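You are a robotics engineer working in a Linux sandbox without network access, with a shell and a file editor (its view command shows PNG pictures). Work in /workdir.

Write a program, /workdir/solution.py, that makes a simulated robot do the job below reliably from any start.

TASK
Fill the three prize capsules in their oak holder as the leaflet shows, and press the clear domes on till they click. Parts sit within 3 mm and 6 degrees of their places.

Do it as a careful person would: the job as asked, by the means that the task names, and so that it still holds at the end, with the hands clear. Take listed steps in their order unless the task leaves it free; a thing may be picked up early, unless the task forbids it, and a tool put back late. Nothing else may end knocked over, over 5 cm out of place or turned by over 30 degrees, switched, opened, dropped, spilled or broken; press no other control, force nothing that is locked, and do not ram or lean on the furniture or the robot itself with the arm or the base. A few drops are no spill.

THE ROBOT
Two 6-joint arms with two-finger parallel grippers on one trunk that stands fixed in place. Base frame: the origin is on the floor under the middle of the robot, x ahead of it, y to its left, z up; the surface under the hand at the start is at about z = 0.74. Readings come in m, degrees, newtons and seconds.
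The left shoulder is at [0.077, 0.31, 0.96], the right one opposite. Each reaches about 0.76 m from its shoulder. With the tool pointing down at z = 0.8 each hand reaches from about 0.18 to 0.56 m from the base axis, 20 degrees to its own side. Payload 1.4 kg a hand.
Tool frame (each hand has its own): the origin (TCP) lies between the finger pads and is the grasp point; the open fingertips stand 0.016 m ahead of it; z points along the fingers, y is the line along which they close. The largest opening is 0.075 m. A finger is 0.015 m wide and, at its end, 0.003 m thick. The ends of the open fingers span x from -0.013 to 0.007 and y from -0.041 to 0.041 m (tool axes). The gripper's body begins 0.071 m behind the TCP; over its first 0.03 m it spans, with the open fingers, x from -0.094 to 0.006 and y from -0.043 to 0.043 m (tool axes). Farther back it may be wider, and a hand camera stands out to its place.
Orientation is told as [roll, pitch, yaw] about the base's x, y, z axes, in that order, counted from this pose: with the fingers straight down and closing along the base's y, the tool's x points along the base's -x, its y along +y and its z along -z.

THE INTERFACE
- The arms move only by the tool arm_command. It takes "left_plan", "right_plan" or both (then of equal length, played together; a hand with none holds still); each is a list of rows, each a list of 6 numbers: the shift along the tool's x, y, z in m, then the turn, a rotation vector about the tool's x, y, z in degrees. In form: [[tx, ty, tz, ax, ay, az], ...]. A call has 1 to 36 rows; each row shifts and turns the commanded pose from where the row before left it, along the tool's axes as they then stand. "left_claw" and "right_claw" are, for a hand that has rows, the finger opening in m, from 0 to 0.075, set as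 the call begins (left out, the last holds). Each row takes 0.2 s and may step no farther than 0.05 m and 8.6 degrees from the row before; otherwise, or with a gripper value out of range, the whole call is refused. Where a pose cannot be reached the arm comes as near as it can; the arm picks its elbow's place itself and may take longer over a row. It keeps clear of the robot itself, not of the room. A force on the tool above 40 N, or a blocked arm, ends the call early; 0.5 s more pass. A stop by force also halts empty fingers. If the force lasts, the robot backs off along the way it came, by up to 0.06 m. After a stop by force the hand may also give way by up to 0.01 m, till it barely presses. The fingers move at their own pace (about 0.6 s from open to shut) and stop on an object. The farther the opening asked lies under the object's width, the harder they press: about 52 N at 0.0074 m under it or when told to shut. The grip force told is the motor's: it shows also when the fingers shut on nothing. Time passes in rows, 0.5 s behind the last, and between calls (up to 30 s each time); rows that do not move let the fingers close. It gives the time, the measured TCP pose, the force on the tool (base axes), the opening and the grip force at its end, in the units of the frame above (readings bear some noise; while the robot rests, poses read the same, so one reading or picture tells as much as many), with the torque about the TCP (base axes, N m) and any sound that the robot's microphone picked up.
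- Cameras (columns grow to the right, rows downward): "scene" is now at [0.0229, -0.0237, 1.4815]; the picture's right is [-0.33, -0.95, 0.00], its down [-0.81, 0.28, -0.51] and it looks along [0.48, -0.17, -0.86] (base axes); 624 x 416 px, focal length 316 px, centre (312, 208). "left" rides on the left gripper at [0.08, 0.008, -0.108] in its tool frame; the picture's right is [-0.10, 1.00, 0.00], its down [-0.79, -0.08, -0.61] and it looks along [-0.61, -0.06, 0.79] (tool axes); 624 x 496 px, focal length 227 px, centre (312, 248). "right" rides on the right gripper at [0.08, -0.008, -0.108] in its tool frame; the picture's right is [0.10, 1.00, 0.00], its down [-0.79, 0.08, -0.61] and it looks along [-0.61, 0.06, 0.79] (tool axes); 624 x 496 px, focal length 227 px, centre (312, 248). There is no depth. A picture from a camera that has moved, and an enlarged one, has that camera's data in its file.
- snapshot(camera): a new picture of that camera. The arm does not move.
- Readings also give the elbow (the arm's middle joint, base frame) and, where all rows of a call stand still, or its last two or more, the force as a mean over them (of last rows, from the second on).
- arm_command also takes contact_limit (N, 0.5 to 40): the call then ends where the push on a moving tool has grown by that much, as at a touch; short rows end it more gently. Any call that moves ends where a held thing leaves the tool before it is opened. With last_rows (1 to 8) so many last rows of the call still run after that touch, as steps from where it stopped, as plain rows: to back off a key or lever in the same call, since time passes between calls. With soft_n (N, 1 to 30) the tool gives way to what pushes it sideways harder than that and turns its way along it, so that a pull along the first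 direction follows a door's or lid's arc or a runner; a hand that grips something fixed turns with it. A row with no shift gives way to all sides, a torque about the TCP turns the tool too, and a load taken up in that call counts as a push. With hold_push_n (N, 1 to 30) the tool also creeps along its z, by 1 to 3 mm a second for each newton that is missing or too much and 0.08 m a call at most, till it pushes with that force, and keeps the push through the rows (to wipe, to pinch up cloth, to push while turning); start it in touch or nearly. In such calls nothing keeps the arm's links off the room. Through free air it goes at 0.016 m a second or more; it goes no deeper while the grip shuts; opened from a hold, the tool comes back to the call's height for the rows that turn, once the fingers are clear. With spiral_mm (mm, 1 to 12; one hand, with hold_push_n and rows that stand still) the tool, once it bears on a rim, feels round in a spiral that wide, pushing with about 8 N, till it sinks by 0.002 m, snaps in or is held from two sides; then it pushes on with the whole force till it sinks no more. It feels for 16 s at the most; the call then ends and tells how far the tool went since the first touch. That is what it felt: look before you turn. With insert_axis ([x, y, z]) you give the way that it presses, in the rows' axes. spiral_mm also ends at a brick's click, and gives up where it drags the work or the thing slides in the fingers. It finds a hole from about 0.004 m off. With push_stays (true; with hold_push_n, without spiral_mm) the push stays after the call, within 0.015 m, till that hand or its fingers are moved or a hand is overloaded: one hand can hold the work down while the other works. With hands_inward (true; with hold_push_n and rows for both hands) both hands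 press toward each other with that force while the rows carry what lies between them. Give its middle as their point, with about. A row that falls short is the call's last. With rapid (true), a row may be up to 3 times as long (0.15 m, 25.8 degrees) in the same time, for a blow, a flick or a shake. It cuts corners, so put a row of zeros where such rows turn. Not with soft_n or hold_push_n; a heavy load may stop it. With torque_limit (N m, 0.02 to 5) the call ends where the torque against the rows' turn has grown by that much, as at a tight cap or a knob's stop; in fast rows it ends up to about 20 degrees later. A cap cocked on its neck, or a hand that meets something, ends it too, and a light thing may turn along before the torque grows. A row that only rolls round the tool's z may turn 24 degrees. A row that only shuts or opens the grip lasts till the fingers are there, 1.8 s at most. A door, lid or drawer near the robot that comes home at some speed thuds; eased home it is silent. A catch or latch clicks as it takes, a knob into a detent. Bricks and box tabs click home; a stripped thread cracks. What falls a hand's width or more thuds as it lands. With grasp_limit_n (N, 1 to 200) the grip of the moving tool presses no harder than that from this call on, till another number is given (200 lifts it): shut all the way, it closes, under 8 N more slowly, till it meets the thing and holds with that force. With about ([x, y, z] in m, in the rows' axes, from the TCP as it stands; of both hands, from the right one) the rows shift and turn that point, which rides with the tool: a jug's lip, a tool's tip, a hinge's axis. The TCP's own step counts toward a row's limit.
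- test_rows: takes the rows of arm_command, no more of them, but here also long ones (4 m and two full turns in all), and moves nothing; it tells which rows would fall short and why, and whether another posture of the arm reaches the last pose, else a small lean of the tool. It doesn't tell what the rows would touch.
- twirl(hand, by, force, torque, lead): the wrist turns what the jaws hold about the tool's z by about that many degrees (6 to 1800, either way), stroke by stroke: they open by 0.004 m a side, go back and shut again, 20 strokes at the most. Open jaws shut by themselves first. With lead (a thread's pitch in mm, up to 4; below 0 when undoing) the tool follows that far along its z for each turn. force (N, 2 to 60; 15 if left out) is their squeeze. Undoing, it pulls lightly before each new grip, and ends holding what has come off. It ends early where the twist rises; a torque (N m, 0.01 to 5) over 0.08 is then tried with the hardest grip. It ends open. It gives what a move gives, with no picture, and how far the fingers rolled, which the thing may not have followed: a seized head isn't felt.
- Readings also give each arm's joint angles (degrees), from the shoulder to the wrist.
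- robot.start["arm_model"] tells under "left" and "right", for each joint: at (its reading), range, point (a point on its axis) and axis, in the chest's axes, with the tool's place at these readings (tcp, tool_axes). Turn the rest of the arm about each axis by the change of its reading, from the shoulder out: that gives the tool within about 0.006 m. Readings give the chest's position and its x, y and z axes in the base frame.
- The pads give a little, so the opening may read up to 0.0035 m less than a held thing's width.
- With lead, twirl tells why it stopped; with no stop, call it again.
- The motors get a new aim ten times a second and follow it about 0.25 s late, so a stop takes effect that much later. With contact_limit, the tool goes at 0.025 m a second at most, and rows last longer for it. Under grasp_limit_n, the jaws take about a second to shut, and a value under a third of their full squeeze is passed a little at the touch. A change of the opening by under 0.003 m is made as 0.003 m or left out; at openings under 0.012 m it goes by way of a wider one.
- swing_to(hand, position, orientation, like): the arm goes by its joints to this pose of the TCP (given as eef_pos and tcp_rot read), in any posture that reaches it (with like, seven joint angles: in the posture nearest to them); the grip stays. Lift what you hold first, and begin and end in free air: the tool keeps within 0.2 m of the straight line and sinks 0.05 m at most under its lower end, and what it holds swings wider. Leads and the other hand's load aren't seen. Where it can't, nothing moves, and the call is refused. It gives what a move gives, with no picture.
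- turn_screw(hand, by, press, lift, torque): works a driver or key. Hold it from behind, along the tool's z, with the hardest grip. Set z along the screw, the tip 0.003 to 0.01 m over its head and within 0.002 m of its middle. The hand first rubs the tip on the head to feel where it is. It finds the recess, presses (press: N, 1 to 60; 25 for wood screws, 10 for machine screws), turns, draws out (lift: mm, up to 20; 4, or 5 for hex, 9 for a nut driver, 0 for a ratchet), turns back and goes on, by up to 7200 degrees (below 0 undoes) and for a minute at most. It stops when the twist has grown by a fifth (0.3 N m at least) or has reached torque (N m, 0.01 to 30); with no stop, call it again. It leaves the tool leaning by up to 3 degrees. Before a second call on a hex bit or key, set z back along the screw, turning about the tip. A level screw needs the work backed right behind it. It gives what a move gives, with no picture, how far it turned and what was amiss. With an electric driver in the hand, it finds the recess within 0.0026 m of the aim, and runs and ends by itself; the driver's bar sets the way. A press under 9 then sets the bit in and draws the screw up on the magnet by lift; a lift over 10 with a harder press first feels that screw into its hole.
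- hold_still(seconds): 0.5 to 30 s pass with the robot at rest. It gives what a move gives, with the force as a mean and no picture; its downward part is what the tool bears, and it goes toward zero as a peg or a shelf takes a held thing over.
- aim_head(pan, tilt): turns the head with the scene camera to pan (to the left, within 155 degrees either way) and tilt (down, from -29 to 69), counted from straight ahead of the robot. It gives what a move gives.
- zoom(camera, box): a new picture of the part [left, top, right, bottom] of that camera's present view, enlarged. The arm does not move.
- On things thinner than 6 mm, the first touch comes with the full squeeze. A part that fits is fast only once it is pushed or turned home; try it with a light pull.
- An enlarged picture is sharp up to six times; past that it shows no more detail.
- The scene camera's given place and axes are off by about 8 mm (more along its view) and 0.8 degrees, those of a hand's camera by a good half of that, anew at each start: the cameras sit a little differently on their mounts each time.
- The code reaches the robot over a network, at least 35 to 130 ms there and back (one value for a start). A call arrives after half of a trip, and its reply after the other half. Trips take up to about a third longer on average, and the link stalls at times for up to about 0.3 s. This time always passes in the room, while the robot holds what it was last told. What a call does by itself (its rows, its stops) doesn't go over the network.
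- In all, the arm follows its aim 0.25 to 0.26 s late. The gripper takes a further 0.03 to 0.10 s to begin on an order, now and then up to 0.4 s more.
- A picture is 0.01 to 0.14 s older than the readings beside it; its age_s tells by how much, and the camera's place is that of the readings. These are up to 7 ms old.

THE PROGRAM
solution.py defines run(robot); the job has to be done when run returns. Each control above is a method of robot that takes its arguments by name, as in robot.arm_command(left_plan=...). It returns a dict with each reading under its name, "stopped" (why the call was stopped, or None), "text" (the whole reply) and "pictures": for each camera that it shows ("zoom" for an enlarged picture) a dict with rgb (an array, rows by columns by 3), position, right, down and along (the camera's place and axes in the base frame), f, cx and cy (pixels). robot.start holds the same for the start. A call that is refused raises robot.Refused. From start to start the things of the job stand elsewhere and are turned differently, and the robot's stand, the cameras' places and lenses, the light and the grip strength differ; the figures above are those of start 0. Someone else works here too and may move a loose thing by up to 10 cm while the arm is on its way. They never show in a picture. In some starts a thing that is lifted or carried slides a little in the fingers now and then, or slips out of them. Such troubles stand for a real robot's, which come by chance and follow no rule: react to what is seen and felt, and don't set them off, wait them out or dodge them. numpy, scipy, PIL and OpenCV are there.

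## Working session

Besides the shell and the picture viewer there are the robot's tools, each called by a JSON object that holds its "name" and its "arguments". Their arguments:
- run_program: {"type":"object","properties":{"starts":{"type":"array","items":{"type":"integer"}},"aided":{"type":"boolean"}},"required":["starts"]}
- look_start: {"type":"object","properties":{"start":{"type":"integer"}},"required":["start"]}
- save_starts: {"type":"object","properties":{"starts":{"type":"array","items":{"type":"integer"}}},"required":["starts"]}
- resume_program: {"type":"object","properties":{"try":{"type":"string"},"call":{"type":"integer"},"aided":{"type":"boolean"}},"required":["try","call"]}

Start 0 reads:
t: 0.0
left_eef_pos: [0.268, 0.456, 0.9585]
left_tcp_rot: [0.7, 0.2, 0.1]
left_force: [0.3, -0.6, -0.2]
left_wrist_torque: [0.02, 0.0, 0.0]
left_grip_width: 0.075
left_finger_force: 0.2
left_joint angles: [-31.4, 5.4, 0.0, 103.9, 70.6, 90.7, -31.3]
left_elbow: [0.0979, 0.323, 1.2231]
right_eef_pos: [0.2985, -0.1486, 1.0081]
right_tcp_rot: [0.3, 0.0, 0.0]
right_force: [-0.5, -0.9, -0.2]
right_wrist_torque: [0.01, -0.01, 0.01]
right_grip_width: 0.075
right_finger_force: 0.1
right_joint angles: [28.0, 10.7, 0.0, 86.4, 82.7, 89.7, 28.0]
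right_elbow: [0.1209, -0.2679, 1.2191]
chest position: [-0.0002, 0.0002, 0.96]
chest axes: [[1.0, -0.0004, 0.0], [0.0004, 1.0, 0.0], [0.0, 0.0, 1.0]]
head pan, tilt: [-19.0, 59.2]
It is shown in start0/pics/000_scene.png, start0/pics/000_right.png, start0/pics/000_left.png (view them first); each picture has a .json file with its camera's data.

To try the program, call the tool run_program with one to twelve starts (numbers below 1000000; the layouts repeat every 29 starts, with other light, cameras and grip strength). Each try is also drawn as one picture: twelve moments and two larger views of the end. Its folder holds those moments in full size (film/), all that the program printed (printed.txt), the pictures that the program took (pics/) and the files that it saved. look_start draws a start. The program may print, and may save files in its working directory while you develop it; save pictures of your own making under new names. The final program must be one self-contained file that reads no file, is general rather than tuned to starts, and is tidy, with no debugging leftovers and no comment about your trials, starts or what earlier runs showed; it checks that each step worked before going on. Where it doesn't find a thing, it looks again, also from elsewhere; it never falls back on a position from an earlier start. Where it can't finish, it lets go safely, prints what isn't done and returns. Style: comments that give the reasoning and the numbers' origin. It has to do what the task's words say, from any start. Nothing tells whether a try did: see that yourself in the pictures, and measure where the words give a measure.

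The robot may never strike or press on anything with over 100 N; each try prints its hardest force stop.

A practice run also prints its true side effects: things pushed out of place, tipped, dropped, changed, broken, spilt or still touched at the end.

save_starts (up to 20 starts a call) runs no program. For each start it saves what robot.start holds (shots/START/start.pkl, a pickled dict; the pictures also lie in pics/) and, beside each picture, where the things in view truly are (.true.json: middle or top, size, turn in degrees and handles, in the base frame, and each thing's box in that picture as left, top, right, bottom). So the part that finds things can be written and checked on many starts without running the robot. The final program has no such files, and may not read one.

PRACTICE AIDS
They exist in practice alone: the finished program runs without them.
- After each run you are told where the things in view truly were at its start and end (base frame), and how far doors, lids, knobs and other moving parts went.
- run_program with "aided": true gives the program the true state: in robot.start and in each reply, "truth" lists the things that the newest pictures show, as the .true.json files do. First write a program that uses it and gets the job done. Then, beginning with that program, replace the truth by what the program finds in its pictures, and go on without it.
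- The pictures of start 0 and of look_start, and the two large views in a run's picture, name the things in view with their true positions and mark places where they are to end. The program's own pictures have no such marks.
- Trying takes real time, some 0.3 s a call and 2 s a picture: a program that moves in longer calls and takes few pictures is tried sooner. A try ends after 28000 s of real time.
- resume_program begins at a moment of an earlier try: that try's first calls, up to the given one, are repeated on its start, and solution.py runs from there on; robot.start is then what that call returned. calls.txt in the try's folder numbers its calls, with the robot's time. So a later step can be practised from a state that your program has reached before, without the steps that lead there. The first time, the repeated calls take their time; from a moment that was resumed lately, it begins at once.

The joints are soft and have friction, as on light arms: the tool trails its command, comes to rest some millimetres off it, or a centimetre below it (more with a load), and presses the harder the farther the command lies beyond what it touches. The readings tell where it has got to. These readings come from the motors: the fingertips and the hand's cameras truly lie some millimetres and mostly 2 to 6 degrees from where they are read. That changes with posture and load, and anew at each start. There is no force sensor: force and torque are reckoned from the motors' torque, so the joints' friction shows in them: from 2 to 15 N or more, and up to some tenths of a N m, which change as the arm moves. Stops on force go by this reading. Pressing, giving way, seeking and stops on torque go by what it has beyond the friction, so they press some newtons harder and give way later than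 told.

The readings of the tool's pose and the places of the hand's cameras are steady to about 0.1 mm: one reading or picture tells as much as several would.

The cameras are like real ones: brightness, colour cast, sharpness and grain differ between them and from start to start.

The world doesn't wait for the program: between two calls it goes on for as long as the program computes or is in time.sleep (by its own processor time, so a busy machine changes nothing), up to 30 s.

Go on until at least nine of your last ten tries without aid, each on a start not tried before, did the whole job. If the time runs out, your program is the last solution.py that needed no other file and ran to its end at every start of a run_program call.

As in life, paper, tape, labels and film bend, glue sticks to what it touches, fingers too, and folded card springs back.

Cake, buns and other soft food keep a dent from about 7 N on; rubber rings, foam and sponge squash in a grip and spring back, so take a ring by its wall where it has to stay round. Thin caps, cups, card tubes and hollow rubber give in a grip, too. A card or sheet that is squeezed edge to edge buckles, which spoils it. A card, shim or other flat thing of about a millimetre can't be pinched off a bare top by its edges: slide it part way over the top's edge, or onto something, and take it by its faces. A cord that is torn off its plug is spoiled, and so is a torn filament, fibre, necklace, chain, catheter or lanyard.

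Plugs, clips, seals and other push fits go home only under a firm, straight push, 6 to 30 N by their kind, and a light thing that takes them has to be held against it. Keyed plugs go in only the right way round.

```bash
cd /workdir; ls -laR . | head -50; cat start0/pics/*.json; nproc; free -g; python3 -V
```

```text
.:
total 16
drwxr-xr-x  4 agent agent 4096 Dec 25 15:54 .
drwxr-xr-x 22 root  root  4096 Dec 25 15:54 ..
drwxr-xr-x  2 agent agent 4096 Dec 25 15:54 pics
drwxr-xr-x  3 agent agent 4096 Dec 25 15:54 start0

./pics:
total 8
drwxr-xr-x 2 agent agent 4096 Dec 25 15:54 .
drwxr-xr-x 4 agent agent 4096 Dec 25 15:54 ..

./start0:
total 12
drwxr-xr-x 3 agent agent 4096 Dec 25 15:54 .
drwxr-xr-x 4 agent agent 4096 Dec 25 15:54 ..
drwxr-xr-x 2 agent agent 4096 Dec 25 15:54 pics

./start0/pics:
total 1256
drwxr-xr-x 2 agent agent   4096 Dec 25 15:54 .
drwxr-xr-x 3 agent agent   4096 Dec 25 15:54 ..
-rw-r--r-- 1 agent agent    198 Jan  1  1970 000_left.json
-rw-r--r-- 1 agent agent 395730 Jan  1  1970 000_left.png
-rw-r--r-- 1 agent agent    199 Jan  1  1970 000_right.json
-rw-r--r-- 1 agent agent 440819 Jan  1  1970 000_right.png
-rw-r--r-- 1 agent agent    197 Jan  1  1970 000_scene.json
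-rw-r--r-- 1 agent agent 424949 Jan  1  1970 000_scene.png
{"position": [0.1889, 0.4628, 1.067], "right": [0.0964, 0.9953, 0.0133], "down": [0.7898, -0.0846, 0.6076], "along": [0.6057, -0.0481, -0.7942], "f": 227.3, "cx": 312.0, "cy": 248.0, "age_s": 0.015}{"position": [0.2192, -0.1572, 1.1161], "right": [-0.0983, 0.9951, 0.0078], "down": [0.7872, 0.0731, 0.6124], "along": [0.6088, 0.0664, -0.7906], "f": 227.3, "cx": 312.0, "cy": 248.0, "age_s": 0.015}{"position": [0.0229, -0.0237, 1.4815], "right": [-0.3258, -0.9455, 0.0], "down": [-0.8121, 0.2798, -0.512], "along": [0.484, -0.1668, -0.859], "f": 316.1, "cx": 312.0, "cy": 208.0, "age_s": 0.041}2
               total        used        free      shared  buff/cache   available
Mem:               3           0           3           0           0           3
Swap:              0           0           0
Python 3.13.15
```

View /workdir/start0/pics/000_scene.png

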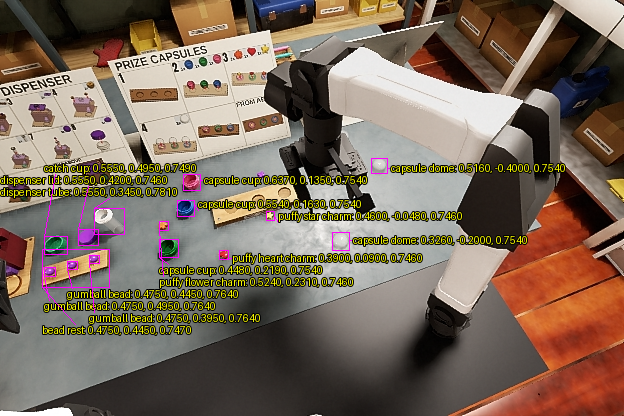

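View /workdir/start0/pics/000_right.png

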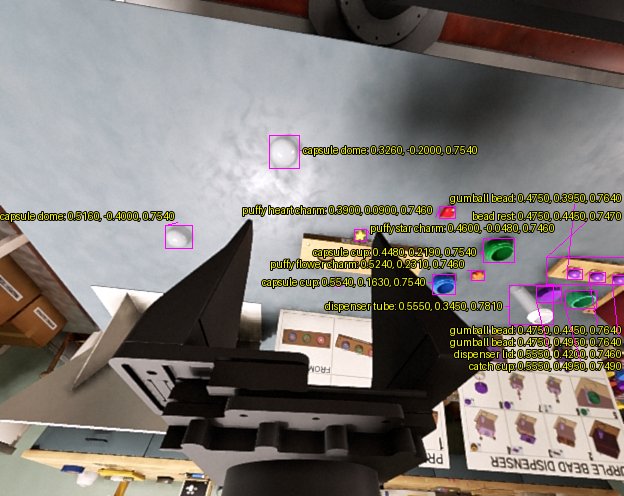

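View /workdir/start0/pics/000_left.png

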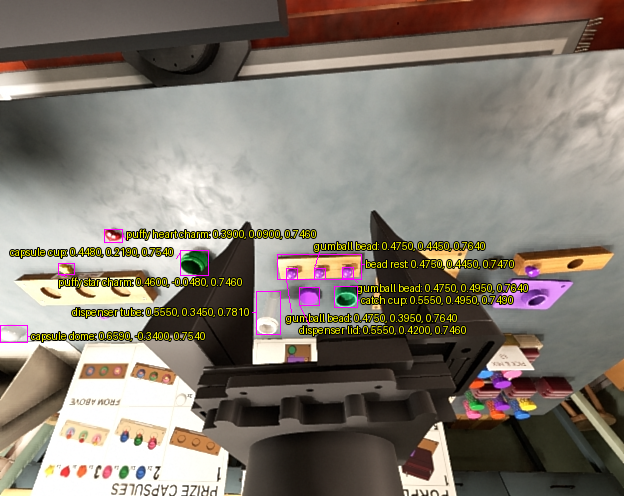

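{"name": "save_starts", "arguments": {"starts": [0,1,2,3,4,5,6,7,8,9,10,11,12,13,14,15,16,17,18,19]}}

```text
shots/0: start.pkl, pics/000_scene.true.json, pics/000_right.true.json, pics/000_left.true.json
shots/1: start.pkl, pics/000_scene.true.json, pics/000_right.true.json, pics/000_left.true.json
shots/2: start.pkl, pics/000_scene.true.json, pics/000_right.true.json, pics/000_left.true.json
shots/3: start.pkl, pics/000_scene.true.json, pics/000_right.true.json, pics/000_left.true.json
shots/4: start.pkl, pics/000_scene.true.json, pics/000_right.true.json, pics/000_left.true.json
shots/5: start.pkl, pics/000_scene.true.json, pics/000_right.true.json, pics/000_left.true.json
shots/6: start.pkl, pics/000_scene.true.json, pics/000_right.true.json, pics/000_left.true.json
shots/7: start.pkl, pics/000_scene.true.json, pics/000_right.true.json, pics/000_left.true.json
shots/8: start.pkl, pics/000_scene.true.json, pics/000_right.true.json, pics/000_left.true.json
shots/9: start.pkl, pics/000_scene.true.json, pics/000_right.true.json, pics/000_left.true.json
shots/10: start.pkl, pics/000_scene.true.json, pics/000_right.true.json, pics/000_left.true.json
shots/11: start.pkl, pics/000_scene.true.json, pics/000_right.true.json, pics/000_left.true.json
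shots/12: start.pkl, pics/000_scene.true.json, pics/000_right.true.json, pics/000_left.true.json
shots/13: start.pkl, pics/000_scene.true.json, pics/000_right.true.json, pics/000_left.true.json
shots/14: start.pkl, pics/000_scene.true.json, pics/000_right.true.json, pics/000_left.true.json
shots/15: start.pkl, pics/000_scene.true.json, pics/000_right.true.json, pics/000_left.true.json
shots/16: start.pkl, pics/000_scene.true.json, pics/000_right.true.json, pics/000_left.true.json
shots/17: start.pkl, pics/000_scene.true.json, pics/000_right.true.json, pics/000_left.true.json
shots/18: start.pkl, pics/000_scene.true.json, pics/000_right.true.json, pics/000_left.true.json
shots/19: start.pkl, pics/000_scene.true.json, pics/000_right.true.json, pics/000_left.true.json
```

{"name": "look_start", "arguments": {"start": 1}}

```text
t: 0.0
left_eef_pos: [0.3684, 0.2741, 0.9596]
left_tcp_rot: [-0.1, 0.1, -0.1]
left_force: [0.5, 0.4, -0.6]
left_wrist_torque: [0.0, 0.03, -0.04]
left_grip_width: 0.0751
left_finger_force: 0.0
left_joint angles: [4.1, 18.0, 0.0, 88.3, 73.7, 89.9, 4.0]
left_elbow: [0.1612, 0.2931, 1.211]
right_eef_pos: [0.2714, -0.0271, 0.9594]
right_tcp_rot: [0.2, 0.0, 0.2]
right_force: [0.9, -0.5, -0.7]
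right_wrist_torque: [0.0, 0.01, 0.01]
right_grip_width: 0.0751
right_finger_force: 0.1
right_joint angles: [46.9, 22.5, 0.0, 82.1, 75.2, 89.8, 46.7]
right_elbow: [0.1431, -0.2121, 1.204]
chest position: [0.0002, 0.0, 0.9602]
chest axes: [[1.0, -0.0004, 0.0], [0.0004, 1.0, 0.0], [0.0, 0.0, 1.0]]
head pan, tilt: [11.2, 60.0]
pictures: runs/002_start1/pics/000_scene.png, runs/002_start1/pics/000_right.png, runs/002_start1/pics/000_left.png
```

{"name": "save_starts", "arguments": {"starts": [20,21,22,23,24,25,26,27,28]}}

```text
shots/20: start.pkl, pics/000_scene.true.json, pics/000_right.true.json, pics/000_left.true.json
shots/21: start.pkl, pics/000_scene.true.json, pics/000_right.true.json, pics/000_left.true.json
shots/22: start.pkl, pics/000_scene.true.json, pics/000_right.true.json, pics/000_left.true.json
shots/23: start.pkl, pics/000_scene.true.json, pics/000_right.true.json, pics/000_left.true.json
shots/24: start.pkl, pics/000_scene.true.json, pics/000_right.true.json, pics/000_left.true.json
shots/25: start.pkl, pics/000_scene.true.json, pics/000_right.true.json, pics/000_left.true.json
shots/26: start.pkl, pics/000_scene.true.json, pics/000_right.true.json, pics/000_left.true.json
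shots/27: start.pkl, pics/000_scene.true.json, pics/000_right.true.json, pics/000_left.true.json
shots/28: start.pkl, pics/000_scene.true.json, pics/000_right.true.json, pics/000_left.true.json
```

```bash
cd /workdir; ls shots/0 shots/0/pics; cat shots/0/pics/000_scene.true.json; echo; python3 -c "
import pickle
s=pickle.load(open('shots/0/start.pkl','rb'))
for k,v in s.items():
    if k=='pictures':
        for c,p in v.items(): print(c,{a:(b if a!='rgb' else b.shape) for a,b in p.items()})
    else: print(k,repr(v))
"; pip list 2>/dev/null
```

```text
shots/0:
pics
start.pkl

shots/0/pics:
000_left.json
000_left.png
000_left.true.json
000_right.json
000_right.png
000_right.true.json
000_scene.json
000_scene.png
000_scene.true.json
{"time_s": 0.0, "things": [{"name": "capsule cup", "centre": [0.637, 0.135, 0.754], "size": [0.044, 0.044, 0.028], "yaw": -1.0, "tilt": 0, "foot_top_z": [0.74, 0.768], "box": [183, 174, 200, 190]}, {"name": "puffy star charm", "centre": [0.46, -0.048, 0.746], "size": [0.023, 0.022, 0.012], "yaw": -119.0, "tilt": 0, "foot_top_z": [0.74, 0.752], "box": [266, 211, 274, 220]}, {"name": "capsule cup", "centre": [0.448, 0.219, 0.754], "size": [0.044, 0.044, 0.028], "yaw": 127.0, "tilt": 0, "foot_top_z": [0.74, 0.768], "box": [159, 239, 178, 257]}, {"name": "puffy heart charm", "centre": [0.39, 0.09, 0.746], "size": [0.023, 0.023, 0.012], "yaw": 45.0, "tilt": 0, "foot_top_z": [0.74, 0.752], "box": [219, 250, 228, 259]}, {"name": "capsule cup", "centre": [0.554, 0.163, 0.754], "size": [0.044, 0.044, 0.028], "yaw": -105.0, "tilt": 0, "foot_top_z": [0.74, 0.768], "box": [177, 200, 194, 216]}, {"name": "puffy flower charm", "centre": [0.524, 0.231, 0.746], "size": [0.023, 0.023, 0.012], "yaw": -58.0, "tilt": 0, "foot_top_z": [0.74, 0.752], "box": [159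, 221, 168, 230]}, {"name": "capsule dome", "centre": [0.516, -0.4, 0.754], "size": [0.044, 0.044, 0.028], "yaw": -139.0, "tilt": 0, "foot_top_z": [0.74, 0.768], "box": [371, 158, 387, 173]}, {"name": "capsule dome", "centre": [0.659, -0.34, 0.754], "size": [0.044, 0.044, 0.028], "yaw": -102.0, "tilt": 0, "foot_top_z": [0.74, 0.768]}, {"name": "capsule dome", "centre": [0.326, -0.2, 0.754], "size": [0.044, 0.044, 0.028], "yaw": -52.0, "tilt": 0, "foot_top_z": [0.74, 0.768], "box": [332, 232, 349, 250]}, {"name": "gumball bead", "centre": [0.475, 0.445, 0.764], "size": [0.02, 0.02, 0.02], "yaw": -90.0, "tilt": 0, "foot_top_z": [0.754, 0.774], "box": [67, 261, 77, 269]}, {"name": "gumball bead", "centre": [0.475, 0.495, 0.764], "size": [0.02, 0.02, 0.02], "yaw": -90.0, "tilt": 0, "foot_top_z": [0.754, 0.774], "box": [44, 267, 55, 276]}, {"name": "gumball bead", "centre": [0.475, 0.395, 0.764], "size": [0.02, 0.02, 0.02], "yaw": -90.0, "tilt": 0, "foot_top_z": [0.754, 0.774], "box": [89, 255, 99, 263]}, {"name": "bead rest", "centre": [0.475, 0.445, 0.747], "size": [0.15, 0.05, 0.015], "yaw": -90.0, "tilt": 0, "foot_top_z": [0.74, 0.755], "box": [42, 249, 109, 287]}, {"name": "dispenser tube", "centre": [0.555, 0.345, 0.781], "size": [0.04, 0.04, 0.082], "yaw": -90.0, "tilt": 0, "foot_top_z": [0.74, 0.822], "box": [94, 208, 124, 234]}, {"name": "dispenser lid", "centre": [0.555, 0.42, 0.746], "size": [0.042, 0.042, 0.013], "yaw": -90.0, "tilt": 0, "foot_top_z": [0.74, 0.753], "box": [78, 229, 98, 245]}, {"name": "catch cup", "centre": [0.555, 0.495, 0.749], "size": [0.044, 0.044, 0.019], "yaw": -90.0, "tilt": 0, "foot_top_z": [0.74, 0.759], "box": [44, 236, 67, 254]}]}
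stopped None
text 't: 0.0\nleft_eef_pos: [0.268, 0.456, 0.9585]\nleft_tcp_rot: [0.7, 0.2, 0.1]\nleft_force: [0.3, -0.6, -0.2]\nleft_wrist_torque: [0.02, 0.0, 0.0]\nleft_grip_width: 0.075\nleft_finger_force: 0.2\nleft_joint angles: [-31.4, 5.4, 0.0, 103.9, 70.6, 90.7, -31.3]\nleft_elbow: [0.0979, 0.323, 1.2231]\nright_eef_pos: [0.2985, -0.1486, 1.0081]\nright_tcp_rot: [0.3, 0.0, 0.0]\nright_force: [-0.5, -0.9, -0.2]\nright_wrist_torque: [0.01, -0.01, 0.01]\nright_grip_width: 0.075\nright_finger_force: 0.1\nright_joint angles: [28.0, 10.7, 0.0, 86.4, 82.7, 89.7, 28.0]\nright_elbow: [0.1209, -0.2679, 1.2191]\nchest position: [-0.0002, 0.0002, 0.96]\nchest axes: [[1.0, -0.0004, 0.0], [0.0004, 1.0, 0.0], [0.0, 0.0, 1.0]]\nhead pan, tilt: [-19.0, 59.2]'
t 0.0
left_eef_pos [0.268, 0.456, 0.9585]
left_tcp_rot [0.7, 0.2, 0.1]
left_force [0.3, -0.6, -0.2]
left_wrist_torque [0.02, 0.0, 0.0]
left_grip_width 0.075
left_finger_force 0.2
left_joint angles [-31.4, 5.4, 0.0, 103.9, 70.6, 90.7, -31.3]
left_elbow [0.0979, 0.323, 1.2231]
right_eef_pos [0.2985, -0.1486, 1.0081]
right_tcp_rot [0.3, 0.0, 0.0]
right_force [-0.5, -0.9, -0.2]
right_wrist_torque [0.01, -0.01, 0.01]
right_grip_width 0.075
right_finger_force 0.1
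right_joint angles [28.0, 10.7, 0.0, 86.4, 82.7, 89.7, 28.0]
right_elbow [0.1209, -0.2679, 1.2191]
chest position [-0.0002, 0.0002, 0.96]
chest axes [[1.0, -0.0004, 0.0], [0.0004, 1.0, 0.0], [0.0, 0.0, 1.0]]
head pan, tilt [-19.0, 59.2]
scene {'position': array([ 0.0229, -0.0237,  1.4815]), 'right': array([-0.3258, -0.9455,  0.    ]), 'down': array([-0.8121,  0.2798, -0.512 ]), 'along': array([ 0.484 , -0.1668, -0.859 ]), 'f': 316.1, 'cx': 312.0, 'cy': 208.0, 'age_s': 0.041, 'rgb': (416, 624, 3)}
right {'position': array([ 0.2192, -0.1572,  1.1161]), 'right': array([-0.0983,  0.9951,  0.0078]), 'down': array([0.7872, 0.0731, 0.6124]), 'along': array([ 0.6088,  0.0664, -0.7906]), 'f': 227.3, 'cx': 312.0, 'cy': 248.0, 'age_s': 0.015, 'rgb': (496, 624, 3)}
left {'position': array([0.1889, 0.4628, 1.067 ]), 'right': array([0.0964, 0.9953, 0.0133]), 'down': array([ 0.7898, -0.0846,  0.6076]), 'along': array([ 0.6057, -0.0481, -0.7942]), 'f': 227.3, 'cx': 312.0, 'cy': 248.0, 'age_s': 0.015, 'rgb': (496, 624, 3)}
arm_model {'left': {'at': [-31.39, 5.36, 0.0, 103.91, 70.56, 90.71, -31.31], 'range': [[-148.0, 173.0], [-88.0, 118.0], [0.0, 0.0], [2.0, 175.0], [-88.0, 88.0], [2.0, 178.0], [-118.0, 118.0]], 'point': [[0.06, 0.3, -0.0409], [0.0771, 0.3104, 0.0], [0.0771, 0.3104, 0.0], [0.0982, 0.3233, 0.2628], [0.3125, 0.454, 0.2386], [0.3464, 0.4747, 0.1647], [0.3125, 0.4546, 0.1293]], 'axis': [[0.0, 0.0, -1.0], [-0.5208, 0.8537, 0.0], [0.0, 0.0, 0.0], [-0.5208, 0.8537, 0.0], [-0.5208, 0.8537, 0.0], [0.8537, 0.5208, 0.003], [0.0039, -0.0121, 0.9999]], 'slides': [False, False, False, False, False, False, False], 'tcp': [0.268, 0.4561, -0.0015], 'tool_axes': [[-1.0, -0.0014, 0.0039], [-0.0013, 0.9999, 0.0121], [-0.0039, 0.0121, -0.9999]]}, 'right': {'at': [28.03, 10.74, 0.0, 86.4, 82.7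, 89.7, 27.96], 'range': [[-148.0, 173.0], [-88.0, 118.0], [0.0, 0.0], [2.0, 175.0], [-88.0, 88.0], [2.0, 178.0], [-118.0, 118.0]], 'point': [[0.06, -0.3, -0.0409], [0.0776, -0.2906, 0.0], [0.0776, -0.2906, 0.0], [0.1211, -0.2675, 0.2594], [0.3422, -0.1497, 0.2885], [0.3773, -0.1311, 0.2146], [0.3424, -0.1494, 0.1792]], 'axis': [[0.0, 0.0, 1.0], [-0.4699, 0.8827, 0.0], [0.0, 0.0, 0.0], [-0.4699, 0.8827, 0.0], [-0.4699, 0.8827, 0.0], [-0.8827, -0.4699, -0.0029], [0.0001, 0.0059, -1.0]], 'slides': [False, False, False, False, False, False, False], 'tcp': [0.2984, -0.1487, 0.0482], 'tool_axes': [[-1.0, -0.0012, -0.0001], [-0.0012, 1.0, 0.0059], [0.0001, 0.0059, -1.0]]}}
```

View /workdir/runs/002_start1/pics/000_scene.png

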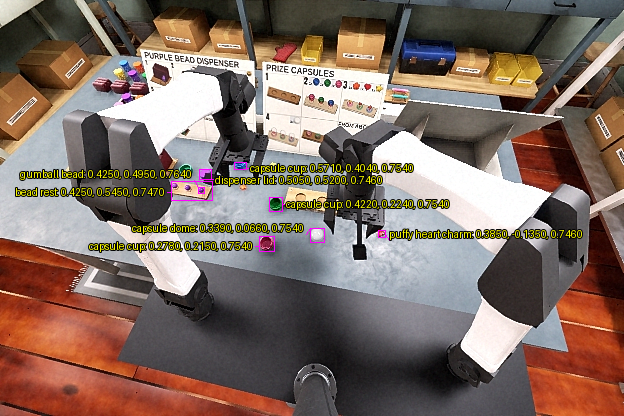

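```bash
cd /workdir; cat > tab.py <<'E'
import json,pickle,glob
for s in range(29):
    st=pickle.load(open(f'shots/{s}/start.pkl','rb'))
    d={}
    for c in ['scene','left','right']:
        for t in json.load(open(f'shots/{s}/pics/000_{c}.true.json'))['things']:
            d[(t['name'],tuple(t['centre']))]=t
    print(s,st['left_eef_pos'],st['right_eef_pos'],st['head pan, tilt'],st['chest position'], st['pictures']['scene']['f'],st['pictures']['left']['f'],st['pictures']['right']['f'])
    for k in sorted(d):
        if any(w in k[0] for w in ['capsule','charm','holder']): print('    ',k[0],k[1],d[k]['yaw'],d[k]['tilt'], {a:b for a,b in d[k].items() if a not in ['name','centre','size','yaw','tilt','foot_top_z','box']})
    print('    other',[(k[0],k[1]) for k in d if not any(w in k[0] for w in ['capsule','charm','holder','gumball'])])
E
python3 tab.py | cut -c1-330; pip list 2>/dev/null; python3 -c "import cv2,scipy,numpy;print(cv2.__version__,scipy.__version__,numpy.__version__)"
```

```text
0 [0.268, 0.456, 0.9585] [0.2985, -0.1486, 1.0081] [-19.0, 59.2] [-0.0002, 0.0002, 0.96] 316.1 227.3 227.3
     capsule cup (0.448, 0.219, 0.754) 127.0 0 {}
     capsule cup (0.554, 0.163, 0.754) -105.0 0 {}
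     capsule cup (0.637, 0.135, 0.754) -1.0 0 {}
     capsule dome (0.326, -0.2, 0.754) -52.0 0 {}
     capsule dome (0.516, -0.4, 0.754) -139.0 0 {}
     capsule dome (0.659, -0.34, 0.754) -102.0 0 {}
     puffy flower charm (0.524, 0.231, 0.746) -58.0 0 {}
     puffy heart charm (0.39, 0.09, 0.746) 45.0 0 {}
     puffy star charm (0.46, -0.048, 0.746) -119.0 0 {}
    other [('bead rest', (0.475, 0.445, 0.747)), ('dispenser tube', (0.555, 0.345, 0.781)), ('dispenser lid', (0.555, 0.42, 0.746)), ('catch cup', (0.555, 0.495, 0.749))]
1 [0.3684, 0.2741, 0.9596] [0.2714, -0.0271, 0.9594] [11.2, 60.0] [0.0002, 0.0, 0.9602] 249.2 227.3 227.3
     capsule cup (0.278, 0.215, 0.754) 48.0 0 {}
     capsule cup (0.422, 0.224, 0.754) 36.0 0 {}
     capsule cup (0.571, 0.404, 0.754) -153.0 0 {}
     capsule dome (0.339, 0.066, 0.754) 111.0 0 {}
     capsule dome (0.538, -0.083, 0.754) -39.0 0 {}
     capsule dome (0.563, -0.272, 0.754) -7.0 0 {}
     puffy butterfly charm (0.551, 0.04, 0.746) -78.0 0 {}
     puffy flower charm (0.473, 0.36, 0.746) 7.0 0 {}
     puffy heart charm (0.385, -0.135, 0.746) 124.0 0 {}
     puffy star charm (0.59, 0.282, 0.746) 76.0 0 {}
    other [('dispenser tube', (0.505, 0.445, 0.781)), ('bead rest', (0.425, 0.545, 0.747)), ('dispenser lid', (0.505, 0.52, 0.746))]
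2 [0.314, 0.2406, 0.9593] [0.2661, -0.0567, 0.9604] [6.6, 58.3] [-0.0, -0.0001, 0.9599] 323.0 227.3 227.3
     capsule cup (0.425, 0.371, 0.754) -136.0 0 {}
     capsule cup (0.48, 0.258, 0.754) -154.0 0 {}
     capsule cup (0.64, 0.144, 0.754) -78.0 0 {}
     capsule dome (0.375, -0.225, 0.754) 42.0 0 {}
     capsule dome (0.519, -0.107, 0.754) -122.0 0 {}
     capsule dome (0.542, -0.018, 0.754) -100.0 0 {}
     puffy butterfly charm (0.551, 0.04, 0.746) -78.0 0 {}
     puffy flower charm (0.385, -0.111, 0.746) -123.0 0 {}
     puffy heart charm (0.375, 0.146, 0.746) 9.0 0 {}
     puffy star charm (0.542, 0.088, 0.746) -23.0 0 {}
    other [('dispenser tube', (0.505, 0.445, 0.781)), ('bead rest', (0.425, 0.545, 0.747)), ('dispenser lid', (0.505, 0.52, 0.746))]
3 [0.2879, 0.2698, 0.9595] [0.2695, -0.0385, 0.9968] [2.1, 60.1] [-0.0, 0.0001, 0.9599] 240.8 227.3 227.3
     capsule cup (0.342, 0.296, 0.754) -42.0 0 {}
     capsule cup (0.454, 0.291, 0.754) 119.0 0 {}
     capsule cup (0.535, 0.244, 0.754) 60.0 0 {}
     capsule dome (0.502, -0.204, 0.754) 42.0 0 {}
     capsule dome (0.521, -0.094, 0.754) 71.0 0 {}
     capsule dome (0.566, 0.118, 0.754) -143.0 0 {}
     puffy butterfly charm (0.551, 0.04, 0.746) -78.0 0 {}
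     puffy flower charm (0.34, 0.089, 0.746) 54.0 0 {}
     puffy heart charm (0.357, 0.004, 0.746) 118.0 0 {}
     puffy star charm (0.531, -0.028, 0.746) 28.0 0 {}
    other [('dispenser tube', (0.505, 0.445, 0.781)), ('bead rest', (0.425, 0.545, 0.747)), ('dispenser lid', (0.505, 0.52, 0.746))]
4 [0.304, 0.5462, 0.9604] [0.3225, -0.0813, 0.9595] [2.2, 57.7] [0.0, 0.0, 0.96] 303.7 227.3 227.3
     capsule cup (0.399, 0.083, 0.754) -143.0 0 {}
     capsule cup (0.478, 0.193, 0.754) -102.0 0 {}
     capsule cup (0.604, 0.35, 0.754) -121.0 0 {}
     capsule dome (0.372, -0.073, 0.754) -111.0 0 {}
     capsule dome (0.44, -0.161, 0.754) 104.0 0 {}
     capsule dome (0.529, -0.295, 0.754) 88.0 0 {}
     puffy flower charm (0.486, 0.263, 0.746) -54.0 0 {}
     puffy heart charm (0.518, 0.133, 0.746) -27.0 0 {}
     puffy star charm (0.51, 0.069, 0.746) 163.0 0 {}
    other [('bead rest', (0.425, 0.495, 0.747)), ('catch cup', (0.505, 0.545, 0.749)), ('dispenser lid', (0.505, 0.47, 0.746)), ('dispenser tube', (0.505, 0.395, 0.781))]
5 [0.306, 0.2514, 0.9594] [0.3219, -0.0846, 0.9596] [-10.8, 68.7] [-0.0001, 0.0, 0.9601] 243.8 227.3 227.3
     capsule cup (0.394, 0.297, 0.754) -25.0 0 {}
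     capsule cup (0.493, 0.233, 0.754) -109.0 0 {}
     capsule cup (0.536, 0.311, 0.754) -22.0 0 {}
     capsule dome (0.542, -0.273, 0.754) 81.0 0 {}
     capsule dome (0.555, -0.151, 0.754) 55.0 0 {}
     capsule dome (0.576, 0.117, 0.754) 47.0 0 {}
     puffy butterfly charm (0.601, 0.04, 0.746) -78.0 0 {}
     puffy flower charm (0.651, -0.13, 0.746) -22.0 0 {}
     puffy heart charm (0.433, 0.109, 0.746) -69.0 0 {}
    other [('dispenser tube', (0.555, 0.445, 0.781)), ('bead rest', (0.475, 0.545, 0.747)), ('dispenser lid', (0.555, 0.52, 0.746))]
6 [0.2993, 0.1476, 0.9902] [0.2749, -0.4493, 0.9587] [14.9, 66.4] [0.0002, 0.0001, 0.9598] 235.6 227.3 227.3
     capsule cup (0.496, 0.247, 0.754) 168.0 0 {}
     capsule cup (0.552, 0.127, 0.754) 0.0 0 {}
     capsule cup (0.596, 0.229, 0.754) -60.0 0 {}
     capsule dome (0.431, -0.273, 0.754) 4.0 0 {}
     capsule dome (0.439, -0.178, 0.754) 125.0 0 {}
     capsule dome (0.558, -0.177, 0.754) 71.0 0 {}
     puffy butterfly charm (0.551, 0.04, 0.746) -78.0 0 {}
     puffy flower charm (0.526, -0.09, 0.746) 50.0 0 {}
     puffy heart charm (0.416, 0.362, 0.746) -49.0 0 {}
     puffy star charm (0.38, 0.254, 0.746) -1.0 0 {}
    other [('dispenser tube', (0.505, 0.445, 0.781))]
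7 [0.2827, 0.4291, 0.9586] [0.2353, -0.4904, 1.0138] [-2.1, 59.2] [0.0001, 0.0, 0.96] 316.0 227.3 227.3
     capsule cup (0.321, 0.107, 0.754) 57.0 0 {}
     capsule cup (0.52, 0.079, 0.754) 38.0 0 {}
     capsule cup (0.599, -0.001, 0.754) 79.0 0 {}
     capsule dome (0.402, -0.403, 0.754) 71.0 0 {}
     capsule dome (0.605, -0.296, 0.754) 110.0 0 {}
     capsule dome (0.612, -0.192, 0.754) 140.0 0 {}
     puffy flower charm (0.381, -0.13, 0.746) -40.0 0 {}
     puffy heart charm (0.516, 0.159, 0.746) 115.0 0 {}
     puffy star charm (0.505, -0.241, 0.746) 42.0 0 {}
    other [('bead rest', (0.425, 0.445, 0.747)), ('dispenser tube', (0.505, 0.345, 0.781)), ('dispenser lid', (0.505, 0.42, 0.746)), ('catch cup', (0.505, 0.495, 0.749))]
8 [0.3538, 0.1788, 0.9606] [0.2656, -0.4612, 0.9571] [-5.2, 59.5] [-0.0002, 0.0001, 0.96] 314.4 227.3 227.3
     capsule cup (0.367, 0.173, 0.754) 110.0 0 {}
     capsule cup (0.423, 0.043, 0.754) -169.0 0 {}
     capsule cup (0.572, 0.208, 0.754) -55.0 0 {}
     capsule dome (0.427, -0.089, 0.754) 51.0 0 {}
     capsule dome (0.456, -0.268, 0.754) 66.0 0 {}
     capsule dome (0.623, -0.394, 0.754) 155.0 0 {}
     puffy butterfly charm (0.601, -0.06, 0.746) -78.0 0 {}
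     puffy flower charm (0.52, 0.141, 0.746) -36.0 0 {}
     puffy heart charm (0.636, -0.005, 0.746) -90.0 0 {}
     puffy star charm (0.446, -0.208, 0.746) -53.0 0 {}
    other [('bead rest', (0.475, 0.445, 0.747)), ('dispenser lid', (0.555, 0.42, 0.746)), ('catch cup', (0.555, 0.495, 0.749))]
9 [0.3465, 0.2368, 0.985] [0.3222, -0.0856, 0.9597] [2.2, 58.8] [-0.0001, -0.0001, 0.96] 260.4 227.3 227.3
     capsule cup (0.37, 0.144, 0.754) -18.0 0 {}
     capsule cup (0.515, 0.2, 0.754) -42.0 0 {}
     capsule cup (0.589, 0.37, 0.754) 12.0 0 {}
     capsule dome (0.397, -0.119, 0.754) -133.0 0 {}
     capsule dome (0.503, -0.216, 0.754) 133.0 0 {}
     capsule dome (0.61, 0.039, 0.754) 142.0 0 {}
     puffy butterfly charm (0.551, -0.01, 0.746) -78.0 0 {}
     puffy flower charm (0.631, -0.036, 0.746) 149.0 0 {}
     puffy heart charm (0.414, -0.015, 0.746) 159.0 0 {}
     puffy star charm (0.585, 0.124, 0.746) 17.0 0 {}
    other [('dispenser tube', (0.505, 0.395, 0.781)), ('bead rest', (0.425, 0.495, 0.747)), ('dispenser lid', (0.505, 0.47, 0.746))]
10 [0.2802, 0.1804, 1.0182] [0.2844, -0.4261, 0.9573] [3.4, 58.2] [0.0001, 0.0, 0.9601] 251.9 227.3 227.3
     capsule cup (0.542, 0.387, 0.754) -171.0 0 {}
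     capsule cup (0.578, 0.283, 0.754) -81.0 0 {}
     capsule cup (0.651, -0.001, 0.754) -21.0 0 {}
     capsule dome (0.432, -0.133, 0.754) -168.0 0 {}
     capsule dome (0.511, -0.074, 0.754) 86.0 0 {}
     capsule dome (0.578, -0.104, 0.754) 74.0 0 {}
     puffy butterfly charm (0.601, 0.09, 0.746) -78.0 0 {}
     puffy flower charm (0.382, 0.16, 0.746) -77.0 0 {}
     puffy heart charm (0.669, 0.188, 0.746) 7.0 0 {}
     puffy star charm (0.36, 0.31, 0.746) -13.0 0 {}
    other []
11 [0.3537, 0.1763, 0.96] [0.2634, -0.4601, 0.9586] [9.4, 56.1] [-0.0001, 0.0001, 0.9601] 263.3 227.3 227.3
     capsule cup (0.325, -0.101, 0.754) -96.0 0 {}
     capsule cup (0.562, 0.152, 0.754) -134.0 0 {}
     capsule cup (0.579, 0.276, 0.754) -173.0 0 {}
     capsule dome (0.455, -0.266, 0.754) 16.0 0 {}
     capsule dome (0.59, 0.052, 0.754) -109.0 0 {}
     capsule dome (0.594, -0.424, 0.754) -154.0 0 {}
     puffy flower charm (0.52, 0.07, 0.746) 125.0 0 {}
     puffy heart charm (0.498, -0.336, 0.746) -135.0 0 {}
     puffy star charm (0.602, -0.361, 0.746) -51.0 0 {}
    other [('dispenser tube', (0.505, 0.295, 0.781)), ('bead rest', (0.425, 0.395, 0.747)), ('dispenser lid', (0.505, 0.37, 0.746)), ('catch cup', (0.505, 0.445, 0.749))]
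12 [0.3121, 0.2458, 0.9601] [0.2957, -0.4036, 0.957] [11.7, 65.0] [-0.0001, 0.0, 0.9599] 251.3 227.3 227.3
     capsule cup (0.362, 0.244, 0.754) 158.0 0 {}
     capsule cup (0.481, 0.217, 0.754) 25.0 0 {}
     capsule cup (0.488, 0.372, 0.754) 136.0 0 {}
     capsule dome (0.379, 0.011, 0.754) -108.0 0 {}
     capsule dome (0.416, -0.163, 0.754) 134.0 0 {}
     capsule dome (0.56, -0.168, 0.754) 73.0 0 {}
     puffy butterfly charm (0.551, 0.04, 0.746) -78.0 0 {}
     puffy flower charm (0.433, -0.091, 0.746) -163.0 0 {}
     puffy heart charm (0.338, 0.153, 0.746) -129.0 0 {}
     puffy star charm (0.604, 0.201, 0.746) 33.0 0 {}
    other [('dispenser tube', (0.505, 0.445, 0.781)), ('bead rest', (0.425, 0.545, 0.747)), ('dispenser lid', (0.505, 0.52, 0.746))]
13 [0.3086, 0.1191, 0.9596] [0.3253, -0.2219, 0.9597] [-11.0, 60.1] [0.0001, -0.0, 0.9601] 267.0 227.3 227.3
     capsule cup (0.392, -0.051, 0.754) 28.0 0 {}
     capsule cup (0.566, 0.268, 0.754) -31.0 0 {}
     capsule cup (0.648, -0.121, 0.754) -158.0 0 {}
     capsule dome (0.342, -0.196, 0.754) -14.0 0 {}
     capsule dome (0.392, -0.366, 0.754) 64.0 0 {}
     capsule dome (0.547, -0.28, 0.754) -29.0 0 {}
     puffy flower charm (0.569, 0.201, 0.746) 75.0 0 {}
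     puffy heart charm (0.305, 0.09, 0.746) 148.0 0 {}
     puffy star charm (0.618, -0.218, 0.746) 157.0 0 {}
    other [('dispenser tube', (0.505, 0.345, 0.781)), ('bead rest', (0.425, 0.445, 0.747)), ('dispenser lid', (0.505, 0.42, 0.746))]
14 [0.3157, 0.1093, 0.9601] [0.2574, -0.4653, 0.9826] [-12.8, 59.8] [0.0, 0.0, 0.96] 239.6 227.3 227.3
     capsule cup (0.379, -0.069, 0.754) -128.0 0 {}
     capsule cup (0.384, 0.095, 0.754) 171.0 0 {}
     capsule cup (0.418, 0.196, 0.754) -124.0 0 {}
     capsule dome (0.4, -0.194, 0.754) -169.0 0 {}
     capsule dome (0.53, 0.004, 0.754) 60.0 0 {}
     capsule dome (0.576, -0.362, 0.754) 84.0 0 {}
     puffy butterfly charm (0.551, -0.11, 0.746) -78.0 0 {}
     puffy flower charm (0.512, -0.155, 0.746) 105.0 0 {}
     puffy heart charm (0.523, 0.068, 0.746) -78.0 0 {}
     puffy star charm (0.607, -0.213, 0.746) 108.0 0 {}
    other [('dispenser tube', (0.505, 0.295, 0.781)), ('bead rest', (0.425, 0.395, 0.747)), ('dispenser lid', (0.505, 0.37, 0.746))]
15 [0.321, 0.2311, 0.9594] [0.2885, -0.4228, 0.9566] [10.8, 65.9] [0.0001, -0.0001, 0.96] 259.7 227.3 227.3
     capsule cup (0.442, -0.022, 0.754) 67.0 0 {}
     capsule cup (0.527, 0.242, 0.754) -115.0 0 {}
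     capsule cup (0.576, 0.329, 0.754) -6.0 0 {}
     capsule dome (0.51, -0.132, 0.754) -20.0 0 {}
     capsule dome (0.561, 0.163, 0.754) 164.0 0 {}
     capsule dome (0.603, -0.22, 0.754) 160.0 0 {}
     puffy flower charm (0.622, 0.107, 0.746) 170.0 0 {}
     puffy heart charm (0.63, 0.158, 0.746) 94.0 0 {}
     puffy star charm (0.589, -0.329, 0.746) -97.0 0 {}
    other [('bead rest', (0.475, 0.495, 0.747)), ('catch cup', (0.555, 0.545, 0.749))]
16 [0.3296, 0.2165, 0.9997] [0.3087, -0.1192, 0.9599] [-0.8, 59.3] [0.0001, 0.0, 0.9601] 232.7 227.3 227.3
     capsule cup (0.289, 0.154, 0.754) 98.0 0 {}
     capsule cup (0.456, 0.245, 0.754) -107.0 0 {}
     capsule cup (0.535, 0.235, 0.754) -140.0 0 {}
     capsule dome (0.382, -0.232, 0.754) 73.0 0 {}
     capsule dome (0.555, -0.112, 0.754) 96.0 0 {}
     capsule dome (0.621, 0.078, 0.754) -62.0 0 {}
     puffy butterfly charm (0.551, -0.01, 0.746) -78.0 0 {}
     puffy flower charm (0.573, 0.141, 0.746) 50.0 0 {}
     puffy heart charm (0.404, 0.1, 0.746) 19.0 0 {}
     puffy star charm (0.588, -0.201, 0.746) -142.0 0 {}
    other [('dispenser tube', (0.505, 0.395, 0.781)), ('bead rest', (0.425, 0.495, 0.747)), ('dispenser lid', (0.505, 0.47, 0.746))]
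17 [0.2477, 0.4791, 1.0076] [0.2746, -0.4436, 0.9833] [-11.8, 49.2] [-0.0, -0.0, 0.9603] 307.0 227.3 227.3
     capsule cup (0.433, 0.169, 0.754) 47.0 0 {}
     capsule cup (0.469, 0.297, 0.754) -47.0 0 {}
     capsule cup (0.56, 0.232, 0.754) -35.0 0 {}
     capsule dome (0.439, -0.148, 0.754) -76.0 0 {}
     capsule dome (0.513, -0.135, 0.754) 109.0 0 {}
     capsule dome (0.617, -0.306, 0.754) 154.0 0 {}
     puffy flower charm (0.563, 0.082, 0.746) -107.0 0 {}
     puffy heart charm (0.628, 0.11, 0.746) 164.0 0 {}
     puffy star charm (0.639, -0.153, 0.746) -128.0 0 {}
    other [('bead rest', (0.475, 0.495, 0.747)), ('dispenser tube', (0.555, 0.395, 0.781)), ('dispenser lid', (0.555, 0.47, 0.746)), ('catch cup', (0.555, 0.545, 0.749))]
18 [0.2973, 0.1503, 0.9935] [0.3015, -0.1415, 1.012] [-2.3, 59.0] [-0.0002, -0.0001, 0.9598] 288.8 227.3 227.3
     capsule cup (0.497, 0.167, 0.754) 11.0 0 {}
     capsule cup (0.538, -0.132, 0.754) -162.0 0 {}
     capsule cup (0.594, 0.215, 0.754) 18.0 0 {}
     capsule dome (0.386, -0.01, 0.754) 148.0 0 {}
     capsule dome (0.454, -0.222, 0.754) 142.0 0 {}
     capsule dome (0.543, 0.076, 0.754) 97.0 0 {}
     puffy butterfly charm (0.551, -0.01, 0.746) -78.0 0 {}
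     puffy flower charm (0.605, 0.05, 0.746) 122.0 0 {}
     puffy heart charm (0.515, -0.063, 0.746) -146.0 0 {}
     puffy star charm (0.35, -0.204, 0.746) 96.0 0 {}
    other [('dispenser tube', (0.505, 0.395, 0.781)), ('bead rest', (0.425, 0.495, 0.747))]
19 [0.3092, 0.122, 1.0055] [0.3126, -0.1155, 0.96] [-4.8, 60.7] [0.0001, -0.0002, 0.9601] 296.5 227.3 227.3
     capsule cup (0.323, 0.068, 0.754) 99.0 0 {}
     capsule cup (0.528, -0.076, 0.754) 120.0 0 {}
     capsule cup (0.549, 0.165, 0.754) 165.0 0 {}
     capsule dome (0.296, -0.083, 0.754) 141.0 0 {}
     capsule dome (0.56, -0.184, 0.754) 63.0 0 {}
     capsule dome (0.586, -0.269, 0.754) 178.0 0 {}
     puffy butterfly charm (0.551, -0.01, 0.746) -78.0 0 {}
     puffy flower charm (0.587, 0.069, 0.746) 91.0 0 {}
     puffy heart charm (0.513, 0.101, 0.746) 107.0 0 {}
     puffy star charm (0.371, -0.087, 0.746) -75.0 0 {}
    other [('dispenser tube', (0.505, 0.395, 0.781))]
20 [0.3001, 0.258, 0.9902] [0.2997, -0.3972, 0.9579] [15.1, 66.1] [0.0001, -0.0001, 0.9602] 259.2 227.3 227.3
     capsule cup (0.371, 0.064, 0.754) -58.0 0 {}
     capsule cup (0.391, 0.23, 0.754) -76.0 0 {}
     capsule cup (0.471, 0.274, 0.754) 102.0 0 {}
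     capsule dome (0.546, -0.019, 0.754) -56.0 0 {}
     capsule dome (0.55, -0.14, 0.754) 110.0 0 {}
     capsule dome (0.627, 0.199, 0.754) -61.0 0 {}
     puffy butterfly charm (0.551, 0.09, 0.746) -78.0 0 {}
     puffy flower charm (0.62, 0.348, 0.746) -141.0 0 {}
     puffy heart charm (0.512, 0.331, 0.746) -80.0 0 {}
     puffy star charm (0.56, 0.185, 0.746) -26.0 0 {}
    other [('dispenser tube', (0.505, 0.495, 0.781)), ('bead rest', (0.425, 0.595, 0.747)), ('dispenser lid', (0.505, 0.57, 0.746))]
21 [0.3068, 0.1247, 0.9595] [0.2943, -0.1583, 1.021] [8.0, 61.5] [0.0002, 0.0, 0.9599] 271.5 227.3 227.3
     capsule cup (0.336, -0.026, 0.754) 122.0 0 {}
     capsule cup (0.532, 0.146, 0.754) -133.0 0 {}
     capsule cup (0.545, 0.053, 0.754) -8.0 0 {}
     capsule dome (0.316, -0.115, 0.754) -135.0 0 {}
     capsule dome (0.487, -0.155, 0.754) -107.0 0 {}
     capsule dome (0.565, -0.102, 0.754) -1.0 0 {}
     puffy butterfly charm (0.551, -0.01, 0.746) -78.0 0 {}
     puffy flower charm (0.574, 0.322, 0.746) 140.0 0 {}
     puffy heart charm (0.603, 0.009, 0.746) 55.0 0 {}
     puffy star charm (0.505, -0.24, 0.746) -14.0 0 {}
    other [('dispenser tube', (0.505, 0.395, 0.781)), ('bead rest', (0.425, 0.495, 0.747))]
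22 [0.3455, 0.1899, 0.9598] [0.3084, -0.1252, 0.9602] [-15.2, 60.4] [-0.0001, 0.0001, 0.96] 245.0 227.3 227.3
     capsule cup (0.448, 0.223, 0.754) 9.0 0 {}
     capsule cup (0.585, 0.315, 0.754) 63.0 0 {}
     capsule cup (0.616, -0.007, 0.754) 144.0 0 {}
     capsule dome (0.482, -0.158, 0.754) -6.0 0 {}
     capsule dome (0.547, -0.324, 0.754) -46.0 0 {}
     capsule dome (0.606, -0.173, 0.754) -25.0 0 {}
     puffy butterfly charm (0.551, -0.01, 0.746) -78.0 0 {}
     puffy flower charm (0.521, 0.111, 0.746) 1.0 0 {}
     puffy heart charm (0.41, 0.068, 0.746) -58.0 0 {}
     puffy star charm (0.378, -0.113, 0.746) 82.0 0 {}
    other [('dispenser tube', (0.505, 0.395, 0.781)), ('bead rest', (0.425, 0.495, 0.747)), ('dispenser lid', (0.505, 0.47, 0.746))]
23 [0.3174, 0.2348, 1.0196] [0.2853, -0.4293, 0.9583] [18.7, 52.6] [-0.0001, -0.0001, 0.9599] 320.5 227.3 227.3
     capsule cup (0.393, 0.047, 0.754) 153.0 0 {}
     capsule cup (0.395, 0.252, 0.754) -146.0 0 {}
     capsule cup (0.546, 0.274, 0.754) -63.0 0 {}
     capsule dome (0.469, -0.087, 0.754) 94.0 0 {}
     capsule dome (0.565, -0.134, 0.754) -173.0 0 {}
     capsule dome (0.668, -0.006, 0.754) 129.0 0 {}
     puffy butterfly charm (0.601, 0.04, 0.746) -78.0 0 {}
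     puffy flower charm (0.565, 0.132, 0.746) -7.0 0 {}
     puffy heart charm (0.61, 0.1, 0.746) -13.0 0 {}
     puffy star charm (0.655, -0.207, 0.746) 99.0 0 {}
    other [('dispenser tube', (0.555, 0.445, 0.781)), ('bead rest', (0.475, 0.545, 0.747))]
24 [0.2463, 0.4819, 1.0192] [0.2666, -0.0583, 0.9598] [8.8, 60.5] [-0.0001, 0.0001, 0.9601] 296.6 227.3 227.3
     capsule cup (0.316, 0.143, 0.754) -69.0 0 {}
     capsule cup (0.387, 0.04, 0.754) 42.0 0 {}
     capsule cup (0.505, 0.352, 0.754) 139.0 0 {}
     capsule dome (0.315, 0.008, 0.754) 176.0 0 {}
     capsule dome (0.421, -0.193, 0.754) -164.0 0 {}
     capsule dome (0.501, -0.207, 0.754) -29.0 0 {}
     puffy butterfly charm (0.551, 0.09, 0.746) -78.0 0 {}
     puffy flower charm (0.602, 0.223, 0.746) -179.0 0 {}
     puffy heart charm (0.527, 0.033, 0.746) -132.0 0 {}
     puffy star charm (0.607, 0.18, 0.746) -168.0 0 {}
    other [('bead rest', (0.425, 0.595, 0.747)), ('dispenser tube', (0.505, 0.495, 0.781)), ('dispenser lid', (0.505, 0.57, 0.746))]
25 [0.3231, 0.0832, 0.96] [0.317, -0.2349, 0.96] [-11.2, 59.3] [0.0002, 0.0001, 0.9599] 315.7 227.3 227.3
     capsule cup (0.362, 0.215, 0.754) -111.0 0 {}
     capsule cup (0.573, 0.048, 0.754) 78.0 0 {}
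     capsule cup (0.576, -0.022, 0.754) -71.0 0 {}
     capsule dome (0.355, -0.343, 0.754) 156.0 0 {}
     capsule dome (0.575, -0.299, 0.754) -154.0 0 {}
     capsule dome (0.593, -0.384, 0.754) 56.0 0 {}
     puffy butterfly charm (0.551, -0.11, 0.746) -78.0 0 {}
     puffy flower charm (0.6, -0.15, 0.746) -90.0 0 {}
     puffy heart charm (0.336, 0.073, 0.746) -67.0 0 {}
     puffy star charm (0.382, -0.144, 0.746) 42.0 0 {}
    other [('dispenser tube', (0.505, 0.295, 0.781)), ('bead rest', (0.425, 0.395, 0.747)), ('dispenser lid', (0.505, 0.37, 0.746))]
26 [0.3479, 0.1879, 0.9599] [0.2835, -0.4298, 0.9585] [-8.1, 59.3] [0.0, -0.0001, 0.9602] 290.6 227.3 227.3
     capsule cup (0.37, 0.153, 0.754) -79.0 0 {}
     capsule cup (0.422, 0.26, 0.754) 54.0 0 {}
     capsule cup (0.57, 0.242, 0.754) 72.0 0 {}
     capsule dome (0.399, -0.334, 0.754) 51.0 0 {}
     capsule dome (0.462, -0.143, 0.754) -119.0 0 {}
     capsule dome (0.586, -0.073, 0.754) -180.0 0 {}
     puffy butterfly charm (0.601, -0.01, 0.746) -78.0 0 {}
     puffy flower charm (0.551, 0.16, 0.746) 122.0 0 {}
     puffy heart charm (0.621, -0.225, 0.746) -75.0 0 {}
     puffy star charm (0.652, 0.075, 0.746) 63.0 0 {}
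    other [('dispenser tube', (0.555, 0.395, 0.781)), ('bead rest', (0.475, 0.495, 0.747)), ('dispenser lid', (0.555, 0.47, 0.746))]
27 [0.2783, 0.4381, 0.9582] [0.3306, -0.2156, 0.9601] [-21.0, 60.6] [0.0001, 0.0, 0.96] 251.7 227.3 227.3
     capsule cup (0.335, 0.21, 0.754) -143.0 0 {}
     capsule cup (0.427, 0.149, 0.754) 23.0 0 {}
     capsule cup (0.629, -0.115, 0.754) -97.0 0 {}
     capsule dome (0.366, -0.13, 0.754) -125.0 0 {}
     capsule dome (0.388, -0.216, 0.754) 82.0 0 {}
     capsule dome (0.532, -0.257, 0.754) -168.0 0 {}
     puffy flower charm (0.517, 0.023, 0.746) -105.0 0 {}
     puffy heart charm (0.594, 0.01, 0.746) 149.0 0 {}
     puffy star charm (0.576, -0.055, 0.746) 34.0 0 {}
    other [('bead rest', (0.425, 0.395, 0.747)), ('catch cup', (0.505, 0.445, 0.749)), ('dispenser lid', (0.505, 0.37, 0.746)), ('dispenser tube', (0.505, 0.295, 0.781))]
28 [0.2241, 0.5046, 0.9591] [0.2693, -0.0422, 0.9602] [15.2, 58.9] [-0.0001, 0.0, 0.9601] 275.8 227.3 227.3
     capsule cup (0.359, 0.246, 0.754) -19.0 0 {}
     capsule cup (0.374, 0.128, 0.754) 146.0 0 {}
     capsule cup (0.566, 0.398, 0.754) 96.0 0 {}
     capsule dome (0.416, -0.145, 0.754) -15.0 0 {}
     capsule dome (0.514, -0.116, 0.754) -111.0 0 {}
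     capsule dome (0.548, 0.111, 0.754) 30.0 0 {}
     puffy flower charm (0.507, 0.355, 0.746) 84.0 0 {}
     puffy heart charm (0.459, 0.265, 0.746) 122.0 0 {}
     puffy star charm (0.42, 0.209, 0.746) 81.0 0 {}
    other [('bead rest', (0.425, 0.545, 0.747)), ('dispenser tube', (0.505, 0.445, 0.781)), ('dispenser lid', (0.505, 0.52, 0.746)), ('catch cup', (0.505, 0.595, 0.749))]
4.12.0 1.16.1 2.3.5
```

```bash
cd /workdir; mkdir -p tmp; python3 -c "
from PIL import Image
ims=[Image.open(f'shots/{s}/pics/000_scene.png') for s in range(12)]
W=Image.new('RGB',(624*3,416*4))
for i,m in enumerate(ims): W.paste(m,(624*(i%3),416*(i//3)))
W.save('tmp/m.png')"
```

```text
(no output)
```

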